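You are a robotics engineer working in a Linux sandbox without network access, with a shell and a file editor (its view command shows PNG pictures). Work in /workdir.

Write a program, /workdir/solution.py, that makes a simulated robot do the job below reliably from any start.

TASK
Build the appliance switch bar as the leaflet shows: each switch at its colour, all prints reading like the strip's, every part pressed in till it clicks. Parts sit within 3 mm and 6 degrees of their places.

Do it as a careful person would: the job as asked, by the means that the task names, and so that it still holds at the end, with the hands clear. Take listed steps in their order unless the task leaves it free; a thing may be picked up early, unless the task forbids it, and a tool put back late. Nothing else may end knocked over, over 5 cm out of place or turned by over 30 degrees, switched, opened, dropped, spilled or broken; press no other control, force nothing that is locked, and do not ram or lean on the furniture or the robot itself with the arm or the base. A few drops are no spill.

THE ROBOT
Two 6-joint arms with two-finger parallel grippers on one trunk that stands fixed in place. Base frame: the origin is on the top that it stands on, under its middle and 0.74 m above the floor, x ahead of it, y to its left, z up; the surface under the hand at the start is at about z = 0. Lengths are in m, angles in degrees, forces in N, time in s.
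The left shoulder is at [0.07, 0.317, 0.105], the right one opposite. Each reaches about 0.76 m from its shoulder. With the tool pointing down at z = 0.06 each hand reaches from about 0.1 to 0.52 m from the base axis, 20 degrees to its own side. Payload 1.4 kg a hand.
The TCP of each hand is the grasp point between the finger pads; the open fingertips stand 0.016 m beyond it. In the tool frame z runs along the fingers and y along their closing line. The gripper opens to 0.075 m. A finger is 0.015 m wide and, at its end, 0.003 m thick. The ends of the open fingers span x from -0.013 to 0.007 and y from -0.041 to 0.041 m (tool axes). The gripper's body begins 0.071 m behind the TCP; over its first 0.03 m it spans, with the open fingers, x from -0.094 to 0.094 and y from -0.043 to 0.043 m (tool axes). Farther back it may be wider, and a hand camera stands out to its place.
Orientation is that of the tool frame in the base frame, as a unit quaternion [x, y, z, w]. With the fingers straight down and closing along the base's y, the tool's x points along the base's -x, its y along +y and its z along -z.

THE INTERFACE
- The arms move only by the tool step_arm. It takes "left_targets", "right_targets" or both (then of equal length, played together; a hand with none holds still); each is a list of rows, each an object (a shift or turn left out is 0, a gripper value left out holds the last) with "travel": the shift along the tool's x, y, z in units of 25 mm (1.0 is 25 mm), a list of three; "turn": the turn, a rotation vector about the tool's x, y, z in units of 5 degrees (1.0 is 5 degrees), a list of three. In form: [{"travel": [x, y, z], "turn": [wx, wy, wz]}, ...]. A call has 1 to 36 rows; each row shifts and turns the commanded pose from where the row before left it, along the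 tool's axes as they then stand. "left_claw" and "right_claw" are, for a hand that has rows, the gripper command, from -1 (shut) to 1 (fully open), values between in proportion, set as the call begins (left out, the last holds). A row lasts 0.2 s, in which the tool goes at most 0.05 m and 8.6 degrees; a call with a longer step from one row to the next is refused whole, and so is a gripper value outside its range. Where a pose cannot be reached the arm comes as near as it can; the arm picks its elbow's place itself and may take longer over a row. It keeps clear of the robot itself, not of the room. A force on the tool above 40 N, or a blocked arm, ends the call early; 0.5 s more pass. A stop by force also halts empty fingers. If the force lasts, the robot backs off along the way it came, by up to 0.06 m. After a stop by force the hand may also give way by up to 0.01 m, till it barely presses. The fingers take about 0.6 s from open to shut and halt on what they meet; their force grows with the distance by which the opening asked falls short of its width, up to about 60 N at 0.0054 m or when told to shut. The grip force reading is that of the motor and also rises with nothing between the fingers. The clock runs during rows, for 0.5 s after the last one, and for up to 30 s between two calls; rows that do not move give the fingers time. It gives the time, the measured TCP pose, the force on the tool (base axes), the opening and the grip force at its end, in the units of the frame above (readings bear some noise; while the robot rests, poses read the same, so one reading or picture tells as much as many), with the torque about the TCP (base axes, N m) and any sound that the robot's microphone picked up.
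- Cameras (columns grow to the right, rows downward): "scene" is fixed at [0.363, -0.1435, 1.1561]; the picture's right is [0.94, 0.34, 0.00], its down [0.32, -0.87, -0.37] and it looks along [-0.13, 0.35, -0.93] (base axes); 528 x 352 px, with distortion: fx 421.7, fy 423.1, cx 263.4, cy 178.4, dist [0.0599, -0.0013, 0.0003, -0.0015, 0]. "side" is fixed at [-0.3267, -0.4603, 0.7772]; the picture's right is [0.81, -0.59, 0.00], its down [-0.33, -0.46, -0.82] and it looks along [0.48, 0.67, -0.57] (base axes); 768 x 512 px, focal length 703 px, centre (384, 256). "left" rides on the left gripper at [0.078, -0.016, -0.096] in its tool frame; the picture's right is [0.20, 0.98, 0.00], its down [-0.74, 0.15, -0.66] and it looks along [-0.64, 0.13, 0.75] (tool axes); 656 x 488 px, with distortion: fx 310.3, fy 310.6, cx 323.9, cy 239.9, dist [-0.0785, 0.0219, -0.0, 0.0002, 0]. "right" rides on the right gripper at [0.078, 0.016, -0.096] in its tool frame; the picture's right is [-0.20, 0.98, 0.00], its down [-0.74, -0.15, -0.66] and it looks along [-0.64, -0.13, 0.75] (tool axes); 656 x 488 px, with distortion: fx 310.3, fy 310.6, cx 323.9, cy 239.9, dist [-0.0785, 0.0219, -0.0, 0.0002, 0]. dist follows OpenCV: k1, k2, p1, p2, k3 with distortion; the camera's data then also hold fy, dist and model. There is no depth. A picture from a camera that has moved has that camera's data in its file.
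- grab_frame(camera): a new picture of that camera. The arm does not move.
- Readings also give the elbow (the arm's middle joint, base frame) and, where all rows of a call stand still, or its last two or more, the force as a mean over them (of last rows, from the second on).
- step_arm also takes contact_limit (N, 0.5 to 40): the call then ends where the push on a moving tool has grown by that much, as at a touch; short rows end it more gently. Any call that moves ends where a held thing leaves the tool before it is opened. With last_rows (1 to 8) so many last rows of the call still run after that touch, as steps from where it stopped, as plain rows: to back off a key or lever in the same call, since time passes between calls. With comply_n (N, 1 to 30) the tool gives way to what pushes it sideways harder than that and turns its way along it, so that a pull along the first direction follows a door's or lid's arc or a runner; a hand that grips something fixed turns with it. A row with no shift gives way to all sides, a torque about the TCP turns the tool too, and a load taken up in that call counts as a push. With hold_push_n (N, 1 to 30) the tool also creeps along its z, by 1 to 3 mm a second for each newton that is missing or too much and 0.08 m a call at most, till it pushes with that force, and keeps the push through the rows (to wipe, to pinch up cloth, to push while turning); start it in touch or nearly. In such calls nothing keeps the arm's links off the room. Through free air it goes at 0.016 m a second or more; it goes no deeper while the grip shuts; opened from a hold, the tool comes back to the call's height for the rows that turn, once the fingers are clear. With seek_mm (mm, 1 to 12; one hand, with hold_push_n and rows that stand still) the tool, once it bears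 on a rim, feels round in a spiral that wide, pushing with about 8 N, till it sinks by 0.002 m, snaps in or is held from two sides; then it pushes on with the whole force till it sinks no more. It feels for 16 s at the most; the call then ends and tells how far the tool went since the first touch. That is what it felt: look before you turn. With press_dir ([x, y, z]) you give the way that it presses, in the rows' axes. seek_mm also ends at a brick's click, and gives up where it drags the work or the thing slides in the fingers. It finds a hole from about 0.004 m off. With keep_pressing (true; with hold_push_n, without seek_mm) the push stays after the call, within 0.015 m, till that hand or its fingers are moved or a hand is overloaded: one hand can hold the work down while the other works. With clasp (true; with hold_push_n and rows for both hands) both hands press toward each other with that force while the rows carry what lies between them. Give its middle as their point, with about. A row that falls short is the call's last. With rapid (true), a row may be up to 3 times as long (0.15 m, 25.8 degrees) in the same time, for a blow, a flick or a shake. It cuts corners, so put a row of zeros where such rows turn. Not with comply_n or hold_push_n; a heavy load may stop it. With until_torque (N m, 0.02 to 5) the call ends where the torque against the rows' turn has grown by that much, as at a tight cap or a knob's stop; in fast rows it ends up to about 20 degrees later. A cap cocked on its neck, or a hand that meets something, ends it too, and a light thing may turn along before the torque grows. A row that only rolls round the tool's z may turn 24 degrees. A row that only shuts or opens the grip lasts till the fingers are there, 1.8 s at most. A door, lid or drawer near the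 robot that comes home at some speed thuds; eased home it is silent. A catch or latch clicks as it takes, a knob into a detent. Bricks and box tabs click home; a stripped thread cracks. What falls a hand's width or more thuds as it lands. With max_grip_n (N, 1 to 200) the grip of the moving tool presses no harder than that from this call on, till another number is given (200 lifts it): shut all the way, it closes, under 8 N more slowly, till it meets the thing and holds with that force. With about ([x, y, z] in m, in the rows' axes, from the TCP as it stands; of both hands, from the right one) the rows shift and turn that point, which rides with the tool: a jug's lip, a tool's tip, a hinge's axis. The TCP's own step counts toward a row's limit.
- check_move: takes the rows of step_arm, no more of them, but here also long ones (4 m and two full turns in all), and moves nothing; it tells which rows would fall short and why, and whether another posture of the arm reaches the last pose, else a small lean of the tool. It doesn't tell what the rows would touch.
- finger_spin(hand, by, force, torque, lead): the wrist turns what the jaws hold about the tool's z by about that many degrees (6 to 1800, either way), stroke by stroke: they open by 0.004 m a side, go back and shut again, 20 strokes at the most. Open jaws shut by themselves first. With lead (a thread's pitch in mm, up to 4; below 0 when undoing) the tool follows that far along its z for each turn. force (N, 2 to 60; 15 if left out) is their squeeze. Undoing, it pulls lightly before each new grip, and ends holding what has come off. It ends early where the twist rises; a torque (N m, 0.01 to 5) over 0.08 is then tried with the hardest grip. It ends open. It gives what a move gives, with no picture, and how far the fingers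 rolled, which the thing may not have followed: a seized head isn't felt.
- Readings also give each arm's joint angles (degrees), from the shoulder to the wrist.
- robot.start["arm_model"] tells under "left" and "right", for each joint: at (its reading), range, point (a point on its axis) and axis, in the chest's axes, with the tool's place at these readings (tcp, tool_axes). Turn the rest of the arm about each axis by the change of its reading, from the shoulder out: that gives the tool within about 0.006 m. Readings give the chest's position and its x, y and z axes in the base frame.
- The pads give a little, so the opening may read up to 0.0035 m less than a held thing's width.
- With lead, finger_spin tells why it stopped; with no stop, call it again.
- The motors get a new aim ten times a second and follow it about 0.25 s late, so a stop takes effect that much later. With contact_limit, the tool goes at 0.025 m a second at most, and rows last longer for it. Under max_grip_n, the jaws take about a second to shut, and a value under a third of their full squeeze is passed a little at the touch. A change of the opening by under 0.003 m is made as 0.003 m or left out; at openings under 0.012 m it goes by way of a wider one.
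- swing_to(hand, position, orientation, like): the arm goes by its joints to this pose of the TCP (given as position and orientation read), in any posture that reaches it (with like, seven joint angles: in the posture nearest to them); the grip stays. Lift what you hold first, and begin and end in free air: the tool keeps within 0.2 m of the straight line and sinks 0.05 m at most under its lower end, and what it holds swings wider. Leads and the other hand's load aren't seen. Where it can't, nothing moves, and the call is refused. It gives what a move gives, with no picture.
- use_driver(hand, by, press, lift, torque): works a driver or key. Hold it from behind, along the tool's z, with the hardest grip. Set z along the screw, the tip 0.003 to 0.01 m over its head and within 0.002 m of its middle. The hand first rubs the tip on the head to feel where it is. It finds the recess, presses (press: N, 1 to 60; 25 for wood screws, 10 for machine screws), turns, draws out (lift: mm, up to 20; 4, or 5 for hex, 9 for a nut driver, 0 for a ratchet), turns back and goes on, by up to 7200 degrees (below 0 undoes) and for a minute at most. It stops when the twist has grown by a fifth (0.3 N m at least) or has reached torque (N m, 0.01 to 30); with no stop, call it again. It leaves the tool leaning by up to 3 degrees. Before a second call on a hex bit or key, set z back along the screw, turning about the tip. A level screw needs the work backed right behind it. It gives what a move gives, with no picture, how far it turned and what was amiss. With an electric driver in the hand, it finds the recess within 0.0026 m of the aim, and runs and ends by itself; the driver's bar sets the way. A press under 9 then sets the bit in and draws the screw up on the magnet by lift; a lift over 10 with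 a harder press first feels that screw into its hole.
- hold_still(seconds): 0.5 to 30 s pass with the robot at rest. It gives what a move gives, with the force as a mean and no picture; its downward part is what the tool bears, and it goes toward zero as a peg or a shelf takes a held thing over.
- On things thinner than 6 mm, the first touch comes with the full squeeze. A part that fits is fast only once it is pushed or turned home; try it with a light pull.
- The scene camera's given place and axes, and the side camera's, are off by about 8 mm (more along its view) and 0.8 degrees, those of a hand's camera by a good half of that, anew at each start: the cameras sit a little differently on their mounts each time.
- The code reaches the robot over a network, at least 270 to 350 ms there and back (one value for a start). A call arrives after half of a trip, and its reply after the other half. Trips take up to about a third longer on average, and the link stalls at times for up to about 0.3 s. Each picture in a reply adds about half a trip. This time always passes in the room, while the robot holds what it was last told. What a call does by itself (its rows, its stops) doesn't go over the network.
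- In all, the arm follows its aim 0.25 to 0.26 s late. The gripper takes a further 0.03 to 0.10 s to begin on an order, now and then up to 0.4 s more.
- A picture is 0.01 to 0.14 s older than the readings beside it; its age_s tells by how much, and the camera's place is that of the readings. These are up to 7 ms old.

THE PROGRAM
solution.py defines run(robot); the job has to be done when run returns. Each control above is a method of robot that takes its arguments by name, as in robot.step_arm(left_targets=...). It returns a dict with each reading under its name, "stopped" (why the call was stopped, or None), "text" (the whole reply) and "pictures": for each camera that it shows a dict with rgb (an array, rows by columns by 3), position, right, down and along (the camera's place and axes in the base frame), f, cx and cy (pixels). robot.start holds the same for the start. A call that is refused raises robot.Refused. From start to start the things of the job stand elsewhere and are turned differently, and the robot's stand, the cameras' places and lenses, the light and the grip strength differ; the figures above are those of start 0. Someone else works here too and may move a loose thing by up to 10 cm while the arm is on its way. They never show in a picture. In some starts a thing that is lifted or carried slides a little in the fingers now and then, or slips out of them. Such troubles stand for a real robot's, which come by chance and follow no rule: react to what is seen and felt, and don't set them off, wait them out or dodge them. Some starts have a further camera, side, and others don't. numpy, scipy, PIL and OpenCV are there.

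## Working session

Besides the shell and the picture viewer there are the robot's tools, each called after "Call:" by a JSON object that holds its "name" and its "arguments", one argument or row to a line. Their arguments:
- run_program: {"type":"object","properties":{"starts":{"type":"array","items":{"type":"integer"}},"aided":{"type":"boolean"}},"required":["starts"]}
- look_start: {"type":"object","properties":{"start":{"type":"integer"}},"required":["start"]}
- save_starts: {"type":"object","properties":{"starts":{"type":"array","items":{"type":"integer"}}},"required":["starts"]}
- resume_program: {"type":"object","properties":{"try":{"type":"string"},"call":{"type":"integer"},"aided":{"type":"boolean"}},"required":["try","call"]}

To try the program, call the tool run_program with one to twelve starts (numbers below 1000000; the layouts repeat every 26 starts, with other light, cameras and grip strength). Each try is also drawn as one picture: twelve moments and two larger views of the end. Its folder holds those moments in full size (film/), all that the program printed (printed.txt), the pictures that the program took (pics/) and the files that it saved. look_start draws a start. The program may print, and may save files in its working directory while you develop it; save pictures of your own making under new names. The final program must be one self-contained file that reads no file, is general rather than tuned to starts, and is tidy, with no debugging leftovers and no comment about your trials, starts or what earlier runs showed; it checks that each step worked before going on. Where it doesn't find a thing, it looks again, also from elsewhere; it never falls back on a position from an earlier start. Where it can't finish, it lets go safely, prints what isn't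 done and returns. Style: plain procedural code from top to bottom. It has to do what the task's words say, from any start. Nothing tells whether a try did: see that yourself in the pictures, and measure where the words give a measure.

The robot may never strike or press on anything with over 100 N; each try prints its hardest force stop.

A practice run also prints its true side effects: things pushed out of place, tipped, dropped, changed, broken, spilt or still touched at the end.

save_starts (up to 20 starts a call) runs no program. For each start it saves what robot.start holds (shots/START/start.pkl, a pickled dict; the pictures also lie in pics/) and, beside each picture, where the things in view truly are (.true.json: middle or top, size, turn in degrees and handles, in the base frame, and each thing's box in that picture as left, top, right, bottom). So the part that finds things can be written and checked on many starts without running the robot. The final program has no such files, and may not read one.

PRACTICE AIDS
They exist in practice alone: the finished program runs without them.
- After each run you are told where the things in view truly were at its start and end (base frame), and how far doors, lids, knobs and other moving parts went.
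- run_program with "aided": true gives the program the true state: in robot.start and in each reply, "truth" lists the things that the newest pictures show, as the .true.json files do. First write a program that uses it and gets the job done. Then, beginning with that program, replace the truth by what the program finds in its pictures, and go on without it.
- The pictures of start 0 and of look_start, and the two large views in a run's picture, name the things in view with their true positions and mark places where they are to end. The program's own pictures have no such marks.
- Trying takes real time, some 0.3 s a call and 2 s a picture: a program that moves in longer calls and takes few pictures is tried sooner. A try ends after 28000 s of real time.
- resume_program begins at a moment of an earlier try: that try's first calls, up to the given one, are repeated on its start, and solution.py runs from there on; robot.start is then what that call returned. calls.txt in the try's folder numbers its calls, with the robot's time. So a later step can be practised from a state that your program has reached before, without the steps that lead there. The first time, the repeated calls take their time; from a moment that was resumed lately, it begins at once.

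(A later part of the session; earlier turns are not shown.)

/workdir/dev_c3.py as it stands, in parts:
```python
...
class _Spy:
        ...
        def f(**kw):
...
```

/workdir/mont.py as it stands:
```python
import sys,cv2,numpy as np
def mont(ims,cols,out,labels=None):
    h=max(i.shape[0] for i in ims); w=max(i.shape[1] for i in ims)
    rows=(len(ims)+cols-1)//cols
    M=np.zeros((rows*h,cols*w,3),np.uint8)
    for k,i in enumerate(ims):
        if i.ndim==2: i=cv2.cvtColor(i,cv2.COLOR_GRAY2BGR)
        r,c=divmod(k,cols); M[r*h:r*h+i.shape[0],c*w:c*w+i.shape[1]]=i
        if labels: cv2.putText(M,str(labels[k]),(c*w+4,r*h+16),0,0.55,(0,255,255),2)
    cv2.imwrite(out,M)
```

Call:
{"name": "run_program", "arguments": {
  "starts": [520,522,525,528,531,533,534,535,537,540,543,544],
  "aided": false
}}

```text
start 520: the program ran to its end; ended at 1171 s after 578 calls; force stops 0; side effects: none; picture: runs/060_start520/film.png
truly, at the start (base frame, m): cable grommet middle [0.185, 0.033, 0.008], turned 79.0 degrees; cable grommet middle [0.432, -0.024, 0.008], turned 90.0 degrees; grid frame middle [0.42, 0.465, 0.017], turned -90.0 degrees; red oven switch module middle [0.191, 0.104, 0.012], turned -147.0 degrees; blue fridge switch module middle [0.323, 0.581, 0.012], turned 138.0 degrees; green washer switch module middle [0.203, 0.317, 0.012], turned 142.0 degrees; yellow hood switch module middle [0.181, 0.491, 0.012], turned 23.0 degrees; fuse module middle [0.257, 0.553, 0.012], turned -120.0 degrees; fuse module middle [0.4, 0.696, 0.012], turned 71.0 degrees; fuse module middle [0.306, -0.003, 0.012], turned 74.0 degrees; fuse module middle [0.442, 0.626, 0.012], turned -115.0 degrees; clip-on face plate middle [0.42,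 0.155, 0.017], turned -90.0 degrees; red tap valve middle [0.415, -0.25, 0.035], turned -90.0 degrees; cross handle middle [0.33, -0.265, 0.007], turned -100.0 degrees; blue tap valve middle [0.415, -0.18, 0.035], turned -90.0 degrees; spout bush middle [0.33, -0.175, 0.011], turned -90.0 degrees
truly, at the end (base frame, m): cable grommet middle [0.285, 0.25, 0.024], turned 137.0 degrees; grid frame middle [0.285, 0.31, 0.053], turned -90.0 degrees; red oven switch module middle [0.285, 0.401, 0.053], turned -90.0 degrees; blue fridge switch module middle [0.285, 0.349, 0.053], turned -90.0 degrees; green washer switch module middle [0.285, 0.297, 0.053], turned -90.0 degrees; yellow hood switch module middle [0.285, 0.245, 0.053], turned -90.0 degrees; fuse module middle [0.285, 0.323, 0.052], turned -90.0 degrees; fuse module middle [0.285, 0.375, 0.052], turned -90.0 degrees; fuse module middle [0.285, 0.219, 0.052], turned -90.0 degrees; fuse module middle [0.285, 0.271, 0.052], turned -90.0 degrees; clip-on face plate middle [0.285, 0.31, 0.062], turned -90.0 degrees; pillar base ring middle [0.245, -0.275, 0.004], turned -90.0 degrees; cross handle middle [0.33, -0.265, 0.007], turned -100.0 degrees; blue index button middle [0.245, -0.2, 0.008], turned -90.0 degrees; spout bush middle [0.33, -0.175, 0.011], turned -90.0 degrees; red tap valve middle [0.415, -0.25, 0.035], turned -90.0 degrees
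Trying again, as no clear way for the arm.

start 522: the program ran to its end; ended at 1435 s after 681 calls; force stops 0; side effects: none; picture: runs/060_start522/film.png
truly, at the start (base frame, m): cable grommet middle [0.419, -0.044, 0.008], turned 18.0 degrees; cable grommet middle [0.204, 0.244, 0.008], turned -14.0 degrees; grid frame middle [0.42, 0.465, 0.017], turned -90.0 degrees; red oven switch module middle [0.338, 0.13, 0.012], turned 166.0 degrees; blue fridge switch module middle [0.341, 0.672, 0.012], turned 82.0 degrees; green washer switch module middle [0.36, 0.293, 0.012], turned -1.0 degrees; yellow hood switch module middle [0.135, 0.545, 0.012], turned -68.0 degrees; fuse module middle [0.254, 0.635, 0.012], turned 158.0 degrees; fuse module middle [0.268, 0.52, 0.012], turned 73.0 degrees; fuse module middle [0.089, 0.153, 0.012], turned -4.0 degrees; fuse module middle [0.338, 0.562, 0.012], turned -152.0 degrees; clip-on face plate middle [0.42, 0.155, 0.017], turned -90.0 degrees; red tap valve middle [0.415, -0.25, 0.035], turned -90.0 degrees; cross handle middle [0.33, -0.265, 0.007], turned -100.0 degrees; blue tap valve middle [0.415, -0.18, 0.035], turned -90.0 degrees; spout bush middle [0.33, -0.175, 0.011], turned -90.0 degrees
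truly, at the end (base frame, m): cable grommet middle [0.285, 0.25, 0.024], turned -29.0 degrees; grid frame middle [0.285, 0.31, 0.053], turned -90.0 degrees; red oven switch module middle [0.285, 0.401, 0.053], turned -90.0 degrees; blue fridge switch module middle [0.285, 0.349, 0.053], turned -90.0 degrees; green washer switch module middle [0.285, 0.297, 0.053], turned -90.0 degrees; yellow hood switch module middle [0.285, 0.245, 0.053], turned -90.0 degrees; fuse module middle [0.285, 0.323, 0.052], turned -90.0 degrees; fuse module middle [0.285, 0.375, 0.052], turned -90.0 degrees; fuse module middle [0.285, 0.219, 0.052], turned -90.0 degrees; fuse module middle [0.285, 0.271, 0.052], turned -90.0 degrees; clip-on face plate middle [0.285, 0.31, 0.062], turned -90.0 degrees; pillar base ring middle [0.245, -0.275, 0.004], turned -90.0 degrees; cross handle middle [0.33, -0.265, 0.007], turned -100.0 degrees; blue index button middle [0.245, -0.2, 0.008], turned -90.0 degrees; spout bush middle [0.33, -0.175, 0.011], turned -90.0 degrees; red tap valve middle [0.415, -0.25, 0.035], turned -90.0 degrees
Trying again, as the arm was stopped: stopped in row 15 (left hand): the held thing left the tool; the commanded pose is now the measured one.
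Trying again, as the arm was stopped: stopped in row 5 (left hand): the held thing left the tool; the commanded pose is now the measured one.

start 525: the program ran to its end; ended at 1492 s after 730 calls; force stops 0; side effects: none; picture: runs/060_start525/film.png
truly, at the start (base frame, m): cable grommet middle [0.147, 0.09, 0.008], turned -5.0 degrees; cable grommet middle [0.09, -0.164, 0.008], turned -85.0 degrees; grid frame middle [0.42, 0.265, 0.017], turned -90.0 degrees; red oven switch module middle [0.103, 0.022, 0.012], turned -117.0 degrees; blue fridge switch module middle [0.211, 0.454, 0.012], turned 26.0 degrees; green washer switch module middle [0.126, 0.206, 0.012], turned 88.0 degrees; yellow hood switch module middle [0.262, 0.336, 0.012], turned -68.0 degrees; fuse module middle [0.359, 0.142, 0.012], turned -170.0 degrees; fuse module middle [0.333, 0.39, 0.012], turned 63.0 degrees; fuse module middle [0.426, -0.288, 0.012], turned 74.0 degrees; fuse module middle [0.21, 0.193, 0.012], turned -10.0 degrees; clip-on face plate middle [0.42, -0.045, 0.017], turned -90.0 degrees; blue tap valve middle [0.415, -0.38, 0.035], turned -90.0 degrees; spout bush middle [0.33, -0.375, 0.011], turned -90.0 degrees; valve shroud middle [0.255, -0.325, 0.017], turned -90.0 degrees; red tap valve middle [0.415, -0.45, 0.035], turned -90.0 degrees
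truly, at the end (base frame, m): cable grommet middle [0.285, 0.05, 0.024], turned 161.0 degrees; cable grommet middle [0.285, 0.17, 0.024], turned -23.0 degrees; grid frame middle [0.285, 0.11, 0.053], turned -90.0 degrees; red oven switch module middle [0.285, 0.201, 0.053], turned -90.0 degrees; blue fridge switch module middle [0.285, 0.149, 0.053], turned -90.0 degrees; green washer switch module middle [0.285, 0.097, 0.053], turned -90.0 degrees; yellow hood switch module middle [0.285, 0.045, 0.053], turned -90.0 degrees; fuse module middle [0.285, 0.071, 0.052], turned -90.0 degrees; fuse module middle [0.285, 0.175, 0.052], turned -90.0 degrees; fuse module middle [0.285, 0.019, 0.052], turned -90.0 degrees; fuse module middle [0.285, 0.123, 0.052], turned -90.0 degrees; clip-on face plate middle [0.285, 0.11, 0.062], turned -90.0 degrees; valve shroud middle [0.255, -0.325, 0.017], turned -90.0 degrees; spout bush middle [0.33, -0.375, 0.011], turned -90.0 degrees; blue index button middle [0.245, -0.4, 0.008], turned -90.0 degrees; blue tap valve middle [0.415, -0.38, 0.035], turned -90.0 degrees
Trying again, as the part did not go in.
Trying again, as the part did not go in.

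start 528: the program ran to its end; ended at 1692 s after 810 calls; force stops 0; side effects: none; picture: runs/060_start528/film.png
truly, at the start (base frame, m): cable grommet middle [0.183, -0.241, 0.008], turned 28.0 degrees; cable grommet middle [0.196, -0.108, 0.008], turned 169.0 degrees; grid frame middle [0.42, 0.265, 0.017], turned -90.0 degrees; red oven switch module middle [0.155, 0.057, 0.012], turned 167.0 degrees; blue fridge switch module middle [0.286, 0.506, 0.012], turned 109.0 degrees; green washer switch module middle [0.241, 0.381, 0.012], turned -94.0 degrees; yellow hood switch module middle [0.242, 0.303, 0.012], turned -119.0 degrees; fuse module middle [0.202, 0.231, 0.012], turned 29.0 degrees; fuse module middle [0.364, 0.239, 0.012], turned 30.0 degrees; fuse module middle [0.081, -0.105, 0.012], turned 143.0 degrees; fuse module middle [0.228, 0.511, 0.012], turned 5.0 degrees; clip-on face plate middle [0.42, -0.045, 0.017], turned -90.0 degrees; blue tap valve middle [0.415, -0.38, 0.035], turned -90.0 degrees; spout bush middle [0.33, -0.375, 0.011], turned -90.0 degrees; valve shroud middle [0.255, -0.325, 0.017], turned -90.0 degrees; red tap valve middle [0.415, -0.45, 0.035], turned -90.0 degrees
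truly, at the end (base frame, m): cable grommet middle [0.285, 0.05, 0.024], turned -92.0 degrees; cable grommet middle [0.285, 0.17, 0.024], turned -140.0 degrees; grid frame middle [0.285, 0.11, 0.053], turned -90.0 degrees; red oven switch module middle [0.285, 0.201, 0.053], turned -90.0 degrees; blue fridge switch module middle [0.285, 0.149, 0.053], turned -90.0 degrees; green washer switch module middle [0.285, 0.097, 0.053], turned -90.0 degrees; yellow hood switch module middle [0.285, 0.045, 0.053], turned -90.0 degrees; fuse module middle [0.285, 0.019, 0.052], turned -90.0 degrees; fuse module middle [0.285, 0.175, 0.052], turned -90.0 degrees; fuse module middle [0.285, 0.123, 0.052], turned -90.0 degrees; fuse module middle [0.285, 0.071, 0.052], turned -90.0 degrees; clip-on face plate middle [0.285, 0.11, 0.062], turned -90.0 degrees; valve shroud middle [0.255, -0.325, 0.017], turned -90.0 degrees; spout bush middle [0.33, -0.375, 0.011], turned -90.0 degrees; blue index button middle [0.245, -0.4, 0.008], turned -90.0 degrees; blue tap valve middle [0.415, -0.38, 0.035], turned -90.0 degrees
Trying again, as the arm was stopped: stopped in row 7 (left hand): the held thing left the tool; the commanded pose is now the measured one.
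Trying again, as the arm was stopped: stopped in row 15 (left hand): the held thing left the tool; the commanded pose is now the measured one.

start 531: the program ran to its end; ended at 1239 s after 613 calls; force stops 0; side effects: none; picture: runs/060_start531/film.png
truly, at the start (base frame, m): cable grommet middle [0.351, -0.124, 0.008], turned -108.0 degrees; cable grommet middle [0.321, -0.008, 0.008], turned -79.0 degrees; grid frame middle [0.42, 0.465, 0.017], turned -90.0 degrees; red oven switch module middle [0.219, 0.095, 0.012], turned -127.0 degrees; blue fridge switch module middle [0.31, 0.601, 0.012], turned 63.0 degrees; green washer switch module middle [0.365, 0.47, 0.012], turned -128.0 degrees; yellow hood switch module middle [0.036, 0.628, 0.012], turned -68.0 degrees; fuse module middle [0.391, 0.702, 0.012], turned 146.0 degrees; fuse module middle [0.088, 0.546, 0.012], turned -8.0 degrees; fuse module middle [0.203, -0.067, 0.012], turned -92.0 degrees; fuse module middle [0.131, 0.387, 0.012], turned -63.0 degrees; clip-on face plate middle [0.42, 0.155, 0.017], turned -90.0 degrees; red tap valve middle [0.415, -0.25, 0.035], turned -90.0 degrees; cross handle middle [0.33, -0.265, 0.007], turned -100.0 degrees; blue tap valve middle [0.415, -0.18, 0.035], turned -90.0 degrees; spout bush middle [0.33, -0.175, 0.011], turned -90.0 degrees
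truly, at the end (base frame, m): cable grommet middle [0.285, 0.37, 0.024], turned -64.0 degrees; cable grommet middle [0.285, 0.25, 0.024], turned -36.0 degrees; grid frame middle [0.285, 0.31, 0.053], turned -90.0 degrees; red oven switch module middle [0.285, 0.401, 0.053], turned -90.0 degrees; blue fridge switch module middle [0.285, 0.349, 0.053], turned -90.0 degrees; green washer switch module middle [0.285, 0.297, 0.053], turned -90.0 degrees; yellow hood switch module middle [0.285, 0.245, 0.053], turned -90.0 degrees; fuse module middle [0.285, 0.323, 0.052], turned -90.0 degrees; fuse module middle [0.285, 0.375, 0.052], turned -90.0 degrees; fuse module middle [0.285, 0.219, 0.052], turned -90.0 degrees; fuse module middle [0.285, 0.271, 0.052], turned -90.0 degrees; clip-on face plate middle [0.285, 0.31, 0.062], turned -90.0 degrees; pillar base ring middle [0.245, -0.275, 0.004], turned -90.0 degrees; cross handle middle [0.33, -0.265, 0.007], turned -100.0 degrees; blue index button middle [0.245, -0.2, 0.008], turned -90.0 degrees; spout bush middle [0.33, -0.175, 0.011], turned -90.0 degrees

start 533: the program ran to its end; ended at 1238 s after 625 calls; force stops 0; side effects: none; picture: runs/060_start533/film.png
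truly, at the start (base frame, m): cable grommet middle [0.246, -0.063, 0.008], turned 52.0 degrees; cable grommet middle [0.337, 0.002, 0.008], turned -151.0 degrees; grid frame middle [0.42, 0.465, 0.017], turned -90.0 degrees; red oven switch module middle [0.202, 0.155, 0.012], turned 113.0 degrees; blue fridge switch module middle [0.288, 0.535, 0.012], turned 135.0 degrees; green washer switch module middle [0.359, 0.493, 0.012], turned -13.0 degrees; yellow hood switch module middle [0.229, 0.73, 0.012], turned -177.0 degrees; fuse module middle [0.105, 0.556, 0.012], turned -6.0 degrees; fuse module middle [0.372, 0.646, 0.012], turned -80.0 degrees; fuse module middle [0.29, 0.063, 0.012], turned -107.0 degrees; fuse module middle [0.165, 0.319, 0.012], turned -41.0 degrees; clip-on face plate middle [0.42, 0.155, 0.017], turned -90.0 degrees; red tap valve middle [0.415, -0.25, 0.035], turned -90.0 degrees; cross handle middle [0.33, -0.265, 0.007], turned -100.0 degrees; blue tap valve middle [0.415, -0.18, 0.035], turned -90.0 degrees; spout bush middle [0.33, -0.175, 0.011], turned -90.0 degrees
truly, at the end (base frame, m): cable grommet middle [0.285, 0.37, 0.024], turned 129.0 degrees; cable grommet middle [0.285, 0.25, 0.024], turned -106.0 degrees; grid frame middle [0.285, 0.31, 0.053], turned -90.0 degrees; red oven switch module middle [0.285, 0.401, 0.053], turned -90.0 degrees; blue fridge switch module middle [0.285, 0.349, 0.053], turned -90.0 degrees; green washer switch module middle [0.285, 0.297, 0.053], turned -90.0 degrees; yellow hood switch module middle [0.285, 0.245, 0.053], turned -90.0 degrees; fuse module middle [0.285, 0.375, 0.052], turned -90.0 degrees; fuse module middle [0.285, 0.271, 0.052], turned -90.0 degrees; fuse module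 middle [0.285, 0.219, 0.052], turned -90.0 degrees; fuse module middle [0.285, 0.323, 0.052], turned -90.0 degrees; clip-on face plate middle [0.285, 0.31, 0.062], turned -90.0 degrees; pillar base ring middle [0.245, -0.275, 0.004], turned -90.0 degrees; cross handle middle [0.33, -0.265, 0.007], turned -100.0 degrees; blue index button middle [0.245, -0.2, 0.008], turned -90.0 degrees; spout bush middle [0.33, -0.175, 0.011], turned -90.0 degrees
Trying again, as the fingers did not get round the part.

start 534: the program ran to its end; ended at 1254 s after 589 calls; force stops 0; side effects: none; picture: runs/060_start534/film.png
truly, at the start (base frame, m): cable grommet middle [0.027, 0.094, 0.008], turned -73.0 degrees; cable grommet middle [0.139, -0.019, 0.008], turned -61.0 degrees; grid frame middle [0.37, 0.315, 0.017], turned -90.0 degrees; red oven switch module middle [0.281, -0.135, 0.012], turned 142.0 degrees; blue fridge switch module middle [0.223, 0.477, 0.012], turned 146.0 degrees; green washer switch module middle [0.157, 0.303, 0.012], turned -46.0 degrees; yellow hood switch module middle [0.291, 0.547, 0.012], turned -3.0 degrees; fuse module middle [0.098, 0.488, 0.012], turned -155.0 degrees; fuse module middle [0.278, 0.341, 0.012], turned -172.0 degrees; fuse module middle [0.317, 0.089, 0.012], turned -18.0 degrees; fuse module middle [0.035, 0.565, 0.012], turned 130.0 degrees; clip-on face plate middle [0.37, 0.005, 0.017], turned -90.0 degrees; blue tap valve middle [0.365, -0.33, 0.035], turned -90.0 degrees; red tap valve middle [0.365, -0.4, 0.035], turned -90.0 degrees; spout bush middle [0.28, -0.325, 0.011], turned -90.0 degrees; leaflet middle [0.534, 0.425, 0.133], turned -90.0 degrees
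truly, at the end (base frame, m): cable grommet middle [0.235, 0.22, 0.024], turned 36.0 degrees; cable grommet middle [0.235, 0.1, 0.024], turned 14.0 degrees; grid frame middle [0.235, 0.16, 0.053], turned -90.0 degrees; red oven switch module middle [0.235, 0.251, 0.053], turned -90.0 degrees; blue fridge switch module middle [0.235, 0.199, 0.053], turned -90.0 degrees; green washer switch module middle [0.235, 0.147, 0.053], turned -90.0 degrees; yellow hood switch module middle [0.235, 0.095, 0.053], turned -90.0 degrees; fuse module middle [0.235, 0.173, 0.052], turned -90.0 degrees; fuse module middle [0.235, 0.225, 0.052], turned -90.0 degrees; fuse module middle [0.235, 0.069, 0.052], turned -90.0 degrees; fuse module middle [0.235, 0.121, 0.052], turned -90.0 degrees; clip-on face plate middle [0.235, 0.16, 0.062], turned -90.0 degrees; spout bush middle [0.28, -0.325, 0.011], turned -90.0 degrees; valve shroud middle [0.205, -0.275, 0.017], turned -90.0 degrees; blue tap valve middle [0.365, -0.33, 0.035], turned -90.0 degrees; blue index button middle [0.195, -0.35, 0.008], turned -90.0 degrees

start 535: the program ran to its end; ended at 1343 s after 642 calls; force stops 0; side effects: none; picture: runs/060_start535/film.png
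truly, at the start (base frame, m): cable grommet middle [0.228, -0.212, 0.008], turned -10.0 degrees; cable grommet middle [0.212, -0.131, 0.008], turned -151.0 degrees; grid frame middle [0.37, 0.315, 0.017], turned -90.0 degrees; red oven switch module middle [0.157, 0.05, 0.012], turned 24.0 degrees; blue fridge switch module middle [0.211, 0.503, 0.012], turned -143.0 degrees; green washer switch module middle [0.067, 0.535, 0.012], turned 3.0 degrees; yellow hood switch module middle [0.324, 0.551, 0.012], turned 64.0 degrees; fuse module middle [0.311, 0.143, 0.012], turned -5.0 degrees; fuse module middle [0.127, 0.526, 0.012], turned 84.0 degrees; fuse module middle [0.122, -0.076, 0.012], turned -6.0 degrees; fuse module middle [0.104, 0.428, 0.012], turned -148.0 degrees; clip-on face plate middle [0.37, 0.005, 0.017], turned -90.0 degrees; blue tap valve middle [0.365, -0.33, 0.035], turned -90.0 degrees; red tap valve middle [0.365, -0.4, 0.035], turned -90.0 degrees; spout bush middle [0.28, -0.325, 0.011], turned -90.0 degrees; leaflet middle [0.534, 0.425, 0.133], turned -90.0 degrees
truly, at the end (base frame, m): cable grommet middle [0.235, 0.22, 0.024], turned 5.0 degrees; cable grommet middle [0.235, 0.1, 0.024], turned -92.0 degrees; grid frame middle [0.235, 0.16, 0.053], turned -90.0 degrees; red oven switch module middle [0.235, 0.251, 0.053], turned -90.0 degrees; blue fridge switch module middle [0.235, 0.199, 0.053], turned -90.0 degrees; green washer switch module middle [0.235, 0.147, 0.053], turned -90.0 degrees; yellow hood switch module middle [0.235, 0.095, 0.053], turned -90.0 degrees; fuse module middle [0.235, 0.121, 0.052], turned -90.0 degrees; fuse module middle [0.235, 0.173, 0.052], turned -90.0 degrees; fuse module middle [0.235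, 0.069, 0.052], turned -90.0 degrees; fuse module middle [0.235, 0.225, 0.052], turned -90.0 degrees; clip-on face plate middle [0.235, 0.16, 0.062], turned -90.0 degrees; spout bush middle [0.28, -0.325, 0.011], turned -90.0 degrees; valve shroud middle [0.205, -0.275, 0.017], turned -90.0 degrees; blue tap valve middle [0.365, -0.33, 0.035], turned -90.0 degrees; blue index button middle [0.195, -0.35, 0.008], turned -90.0 degrees
Trying again, as the fingers did not get round the part.
Trying again, as no clear way for the arm.

start 537: the program ran to its end; ended at 1338 s after 671 calls; force stops 0; side effects: none; picture: runs/060_start537/film.png
truly, at the start (base frame, m): cable grommet middle [0.415, -0.299, 0.008], turned -47.0 degrees; cable grommet middle [0.191, -0.089, 0.008], turned 111.0 degrees; grid frame middle [0.42, 0.265, 0.017], turned -90.0 degrees; red oven switch module middle [0.339, -0.287, 0.012], turned -149.0 degrees; blue fridge switch module middle [0.294, 0.294, 0.012], turned 23.0 degrees; green washer switch module middle [0.167, 0.305, 0.012], turned -98.0 degrees; yellow hood switch module middle [0.428, 0.53, 0.012], turned -71.0 degrees; fuse module middle [0.144, 0.218, 0.012], turned -156.0 degrees; fuse module middle [0.135, 0.134, 0.012], turned 82.0 degrees; fuse module middle [0.279, -0.072, 0.012], turned 174.0 degrees; fuse module middle [0.262, 0.466, 0.012], turned 89.0 degrees; clip-on face plate middle [0.419, -0.05, 0.017], turned -91.0 degrees; blue tap valve middle [0.415, -0.38, 0.035], turned -90.0 degrees; spout bush middle [0.33, -0.375, 0.011], turned -90.0 degrees; valve shroud middle [0.255, -0.325, 0.017], turned -90.0 degrees; red tap valve middle [0.415, -0.45, 0.035], turned -90.0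 degrees
truly, at the end (base frame, m): cable grommet middle [0.285, 0.17, 0.024], turned -34.0 degrees; cable grommet middle [0.285, 0.05, 0.024], turned 101.0 degrees; grid frame middle [0.285, 0.11, 0.053], turned -90.0 degrees; red oven switch module middle [0.285, 0.201, 0.053], turned -90.0 degrees; blue fridge switch module middle [0.285, 0.149, 0.053], turned -90.0 degrees; green washer switch module middle [0.285, 0.097, 0.053], turned -90.0 degrees; yellow hood switch module middle [0.285, 0.045, 0.053], turned -90.0 degrees; fuse module middle [0.285, 0.175, 0.052], turned -90.0 degrees; fuse module middle [0.285, 0.123, 0.052], turned -90.0 degrees; fuse module middle [0.285, 0.019, 0.052], turned -90.0 degrees; fuse module middle [0.285, 0.071, 0.052], turned -90.0 degrees; clip-on face plate middle [0.285, 0.11, 0.062], turned -90.0 degrees; valve shroud middle [0.255, -0.325, 0.017], turned -90.0 degrees; spout bush middle [0.33, -0.375, 0.011], turned -90.0 degrees; blue index button middle [0.245, -0.4, 0.008], turned -90.0 degrees; blue tap valve middle [0.415, -0.38, 0.035], turned -90.0 degrees
Trying again, as the part can't be got at.

start 540: the program ran to its end; ended at 1059 s after 533 calls; force stops 0; side effects: none; picture: runs/060_start540/film.png
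truly, at the start (base frame, m): cable grommet middle [0.217, 0.251, 0.008], turned 15.0 degrees; cable grommet middle [0.172, 0.136, 0.008], turned 107.0 degrees; grid frame middle [0.42, 0.465, 0.017], turned -90.0 degrees; red oven switch module middle [0.362, 0.298, 0.012], turned 177.0 degrees; blue fridge switch module middle [0.125, 0.661, 0.012], turned -62.0 degrees; green washer switch module middle [0.262, 0.719, 0.012], turned 98.0 degrees; yellow hood switch module middle [0.224, 0.526, 0.012], turned -2.0 degrees; fuse module middle [0.324, 0.612, 0.012], turned -177.0 degrees; fuse module middle [0.209, 0.656, 0.012], turned -14.0 degrees; fuse module middle [0.281, 0.022, 0.012], turned -135.0 degrees; fuse module middle [0.372, 0.706, 0.012], turned -8.0 degrees; clip-on face plate middle [0.42, 0.155, 0.017], turned -90.0 degrees; red tap valve middle [0.415, -0.25, 0.035], turned -90.0 degrees; cross handle middle [0.33, -0.265, 0.007], turned -100.0 degrees; blue tap valve middle [0.415, -0.18, 0.035], turned -90.0 degrees; spout bush middle [0.33, -0.175, 0.011], turned -90.0 degrees
truly, at the end (base frame, m): cable grommet middle [0.285, 0.25, 0.024], turned 14.0 degrees; cable grommet middle [0.285, 0.37, 0.024], turned 167.0 degrees; grid frame middle [0.285, 0.31, 0.053], turned -90.0 degrees; red oven switch module middle [0.285, 0.401, 0.053], turned -90.0 degrees; blue fridge switch module middle [0.285, 0.349, 0.053], turned -90.0 degrees; green washer switch module middle [0.285, 0.297, 0.053], turned -90.0 degrees; yellow hood switch module middle [0.285, 0.245, 0.053], turned -90.0 degrees; fuse module middle [0.285, 0.375, 0.052], turned -90.0 degrees; fuse module middle [0.285, 0.323, 0.052], turned -90.0 degrees; fuse module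 middle [0.285, 0.219, 0.052], turned -90.0 degrees; fuse module middle [0.285, 0.271, 0.052], turned -90.0 degrees; clip-on face plate middle [0.285, 0.31, 0.062], turned -90.0 degrees; pillar base ring middle [0.245, -0.275, 0.004], turned -90.0 degrees; cross handle middle [0.33, -0.265, 0.007], turned -100.0 degrees; blue index button middle [0.245, -0.2, 0.008], turned -90.0 degrees; spout bush middle [0.33, -0.175, 0.011], turned -90.0 degrees

start 543: the program ran to its end; ended at 1228 s after 614 calls; force stops 0; side effects: none; picture: runs/060_start543/film.png
truly, at the start (base frame, m): cable grommet middle [0.13, 0.156, 0.008], turned 106.0 degrees; cable grommet middle [0.208, 0.163, 0.008], turned -177.0 degrees; grid frame middle [0.42, 0.465, 0.017], turned -90.0 degrees; red oven switch module middle [0.2, 0.039, 0.012], turned 72.0 degrees; blue fridge switch module middle [0.156, 0.263, 0.012], turned 30.0 degrees; green washer switch module middle [0.198, 0.353, 0.012], turned -84.0 degrees; yellow hood switch module middle [0.358, 0.693, 0.012], turned -165.0 degrees; fuse module middle [0.311, 0.548, 0.012], turned -12.0 degrees; fuse module middle [0.211, 0.453, 0.012], turned -83.0 degrees; fuse module middle [0.286, 0.071, 0.012], turned -97.0 degrees; fuse module middle [0.139, 0.576, 0.012], turned -169.0 degrees; clip-on face plate middle [0.421, 0.156, 0.017], turned -90.0 degrees; red tap valve middle [0.415, -0.25, 0.035], turned -90.0 degrees; cross handle middle [0.33, -0.265, 0.007], turned -100.0 degrees; blue tap valve middle [0.415, -0.18, 0.035], turned -90.0 degrees; spout bush middle [0.33, -0.175, 0.011], turned -90.0 degrees
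truly, at the end (base frame, m): cable grommet middle [0.285, 0.37, 0.024], turned 136.0 degrees; cable grommet middle [0.285, 0.25, 0.024], turned -177.0 degrees; grid frame middle [0.285, 0.31, 0.053], turned -90.0 degrees; red oven switch module middle [0.285, 0.401, 0.053], turned -90.0 degrees; blue fridge switch module middle [0.285, 0.349, 0.053], turned -89.0 degrees; green washer switch module middle [0.285, 0.297, 0.053], turned -90.0 degrees; yellow hood switch module middle [0.285, 0.245, 0.053], turned -90.0 degrees; fuse module middle [0.285, 0.375, 0.052], turned -90.0 degrees; fuse module middle [0.285, 0.323, 0.052], turned -90.0 degrees; fuse module middle [0.285, 0.219, 0.052], turned -90.0 degrees; fuse module middle [0.285, 0.271, 0.052], turned -90.0 degrees; clip-on face plate middle [0.285, 0.31, 0.062], turned -90.0 degrees; pillar base ring middle [0.245, -0.275, 0.004], turned -90.0 degrees; cross handle middle [0.33, -0.265, 0.007], turned -100.0 degrees; blue index button middle [0.245, -0.2, 0.008], turned -90.0 degrees; spout bush middle [0.33, -0.175, 0.011], turned -90.0 degrees
Trying again, as the arm fell short.
Trying again, as no clear way for the arm.

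start 544: the program ran to its end; ended at 1275 s after 629 calls; force stops 0; side effects: none; picture: runs/060_start544/film.png
truly, at the start (base frame, m): cable grommet middle [0.298, 0.06, 0.008], turned -101.0 degrees; cable grommet middle [0.186, 0.153, 0.008], turned -163.0 degrees; grid frame middle [0.42, 0.465, 0.017], turned -90.0 degrees; red oven switch module middle [0.146, 0.052, 0.012], turned 70.0 degrees; blue fridge switch module middle [0.149, 0.295, 0.012], turned 1.0 degrees; green washer switch module middle [0.362, 0.427, 0.012], turned -165.0 degrees; yellow hood switch module middle [0.295, 0.541, 0.012], turned -76.0 degrees; fuse module middle [0.057, 0.494, 0.012], turned -155.0 degrees; fuse module middle [0.133, 0.407, 0.012], turned -166.0 degrees; fuse module middle [0.126, -0.081, 0.012], turned 10.0 degrees; fuse module middle [0.315, 0.648, 0.012], turned 19.0 degrees; clip-on face plate middle [0.42, 0.155, 0.017], turned -90.0 degrees; red tap valve middle [0.415, -0.25, 0.035], turned -90.0 degrees; cross handle middle [0.33, -0.265, 0.007], turned -100.0 degrees; blue tap valve middle [0.415, -0.18, 0.035], turned -90.0 degrees; spout bush middle [0.33, -0.175, 0.011], turned -90.0 degrees
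truly, at the end (base frame, m): cable grommet middle [0.285, 0.37, 0.024], turned -33.0 degrees; cable grommet middle [0.285, 0.25, 0.024], turned -118.0 degrees; grid frame middle [0.285, 0.31, 0.053], turned -90.0 degrees; red oven switch module middle [0.285, 0.401, 0.053], turned -90.0 degrees; blue fridge switch module middle [0.285, 0.349, 0.053], turned -90.0 degrees; green washer switch module middle [0.285, 0.297, 0.053], turned -90.0 degrees; yellow hood switch module middle [0.285, 0.245, 0.053], turned -90.0 degrees; fuse module middle [0.285, 0.375, 0.052], turned -90.0 degrees; fuse module middle [0.285, 0.323, 0.052], turned -90.0 degrees; fuse module middle [0.285, 0.219, 0.052], turned -90.0 degrees; fuse module middle [0.285, 0.271, 0.052], turned -90.0 degrees; clip-on face plate middle [0.285, 0.31, 0.062], turned -90.0 degrees; pillar base ring middle [0.245, -0.275, 0.004], turned -90.0 degrees; cross handle middle [0.33, -0.265, 0.007], turned -100.0 degrees; blue index button middle [0.245, -0.2, 0.008], turned -90.0 degrees; spout bush middle [0.33, -0.175, 0.011], turned -90.0 degrees
Trying again, as the arm was stopped: stopped in row 12 (left hand): the held thing left the tool; the commanded pose is now the measured one.
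```

```bash
cd /workdir; ls runs/060_start520; ls runs/060_start520/pics | tail -4; ls runs/060_start520/film; tail -12 runs/060_start520/calls.txt | cut -c1-200; for s in 520 522 525 528 531 533 534 535 537 540 543 544; do echo $s $(grep -c -i thud runs/060_start$s/calls.txt) $(grep -c -i snap runs/060_start$s/calls.txt) $(grep -c "Not done" runs/060_start$s/printed.txt); done
```

```text
calls.txt
film
film.png
pics
printed.txt
solution.py
622_left.json
622_left.png
626_left.json
626_left.png
00_0s.png
01_36s.png
02_88s.png
03_126s.png
04_182s.png
05_280s.png
06_390s.png
07_618s.png
08_723s.png
09_847s.png
10_1048s.png
11_1171s.png
567 1146.5 s step_arm
568 1146.8 s grab_frame
569 1149.6 s step_arm
570 1151.6 s step_arm
571 1153.8 s step_arm
572 1155.8 s step_arm
573 1158.3 s step_arm
574 1159.5 s step_arm
575 1163.2 s step_arm
576 1164.2 s step_arm
577 1164.5 s check_move
578 1170.6 s step_arm
520 0 0 0
522 0 0 0
525 0 0 0
528 0 0 0
531 0 0 0
533 0 0 0
534 0 0 0
535 0 0 0
537 0 0 0
540 0 0 0
543 0 0 0
544 0 0 0
```

```bash
cd /workdir; cat > z4.py <<'E'
import glob,cv2,numpy as np,sys
from mont import mont
ims=[];lab=[]
for d in sorted(glob.glob('runs/%s_*'%sys.argv[1])):
    p=sorted(glob.glob(d+'/pics/*.png'),key=lambda f:int(f.split('/')[-1].split('_')[0]))[-1]
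    ims.append(cv2.imread(p)[0:330,40:620]); lab.append(d[-3:])
mont(ims,3,'v/a.png',lab)
E
python z4.py 060
```

```text
(no output)
```

View /workdir/v/a.png

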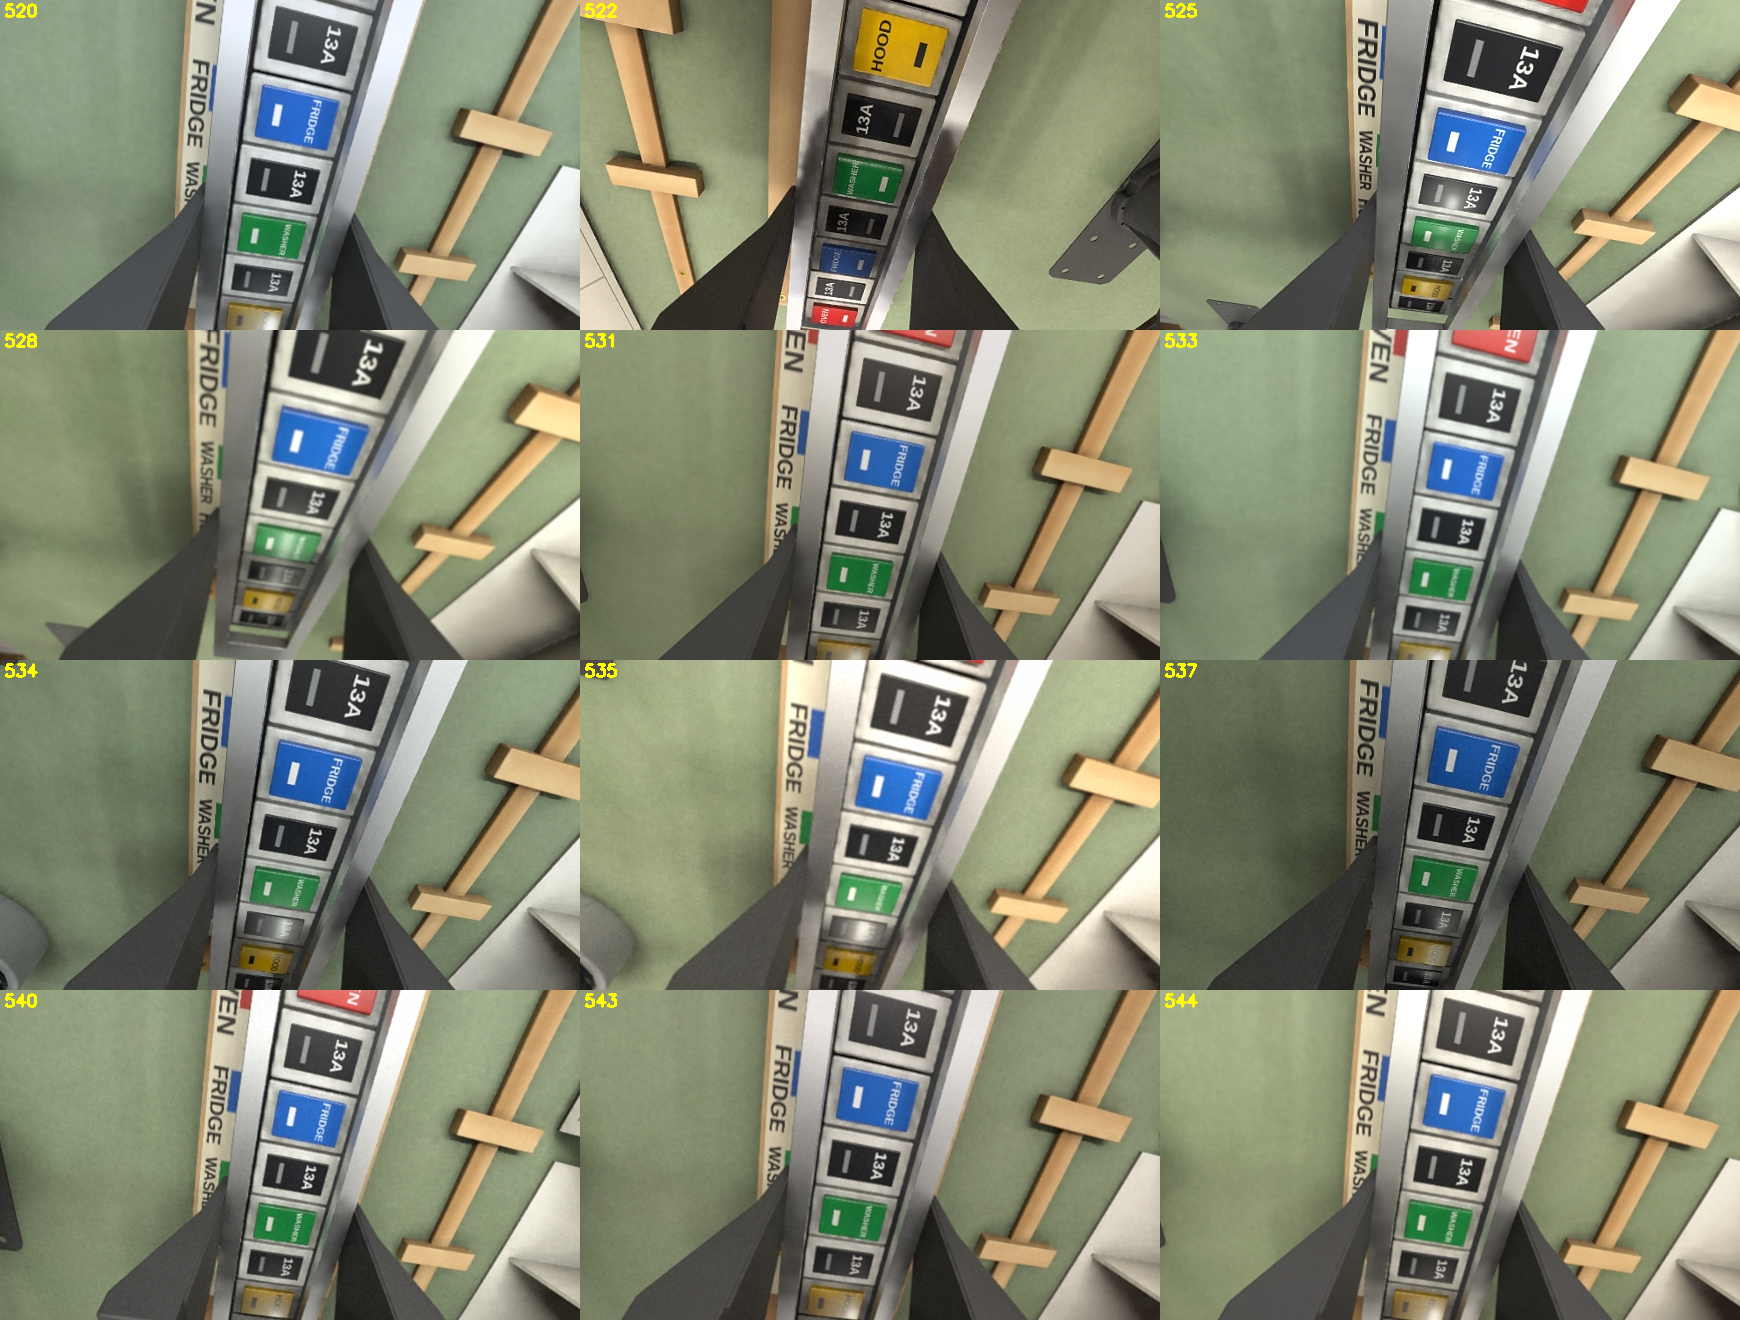

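```bash
cd /workdir; cat > z5.py <<'E'
import glob,cv2,numpy as np,sys
from mont import mont
ims=[];lab=[]
for s in (520,522):
    P=sorted(glob.glob('runs/060_start%d/pics/*_left.png'%s),key=lambda f:int(f.split('/')[-1].split('_')[0]))
    for p in P[22:34]:
        ims.append(cv2.resize(cv2.imread(p),None,fx=.45,fy=.45,interpolation=cv2.INTER_AREA)); lab.append('%d %s'%(s,p.split('/')[-1][:3]))
mont(ims,6,'v/a.png',lab)
E
python z5.py
```

```text
(no output)
```

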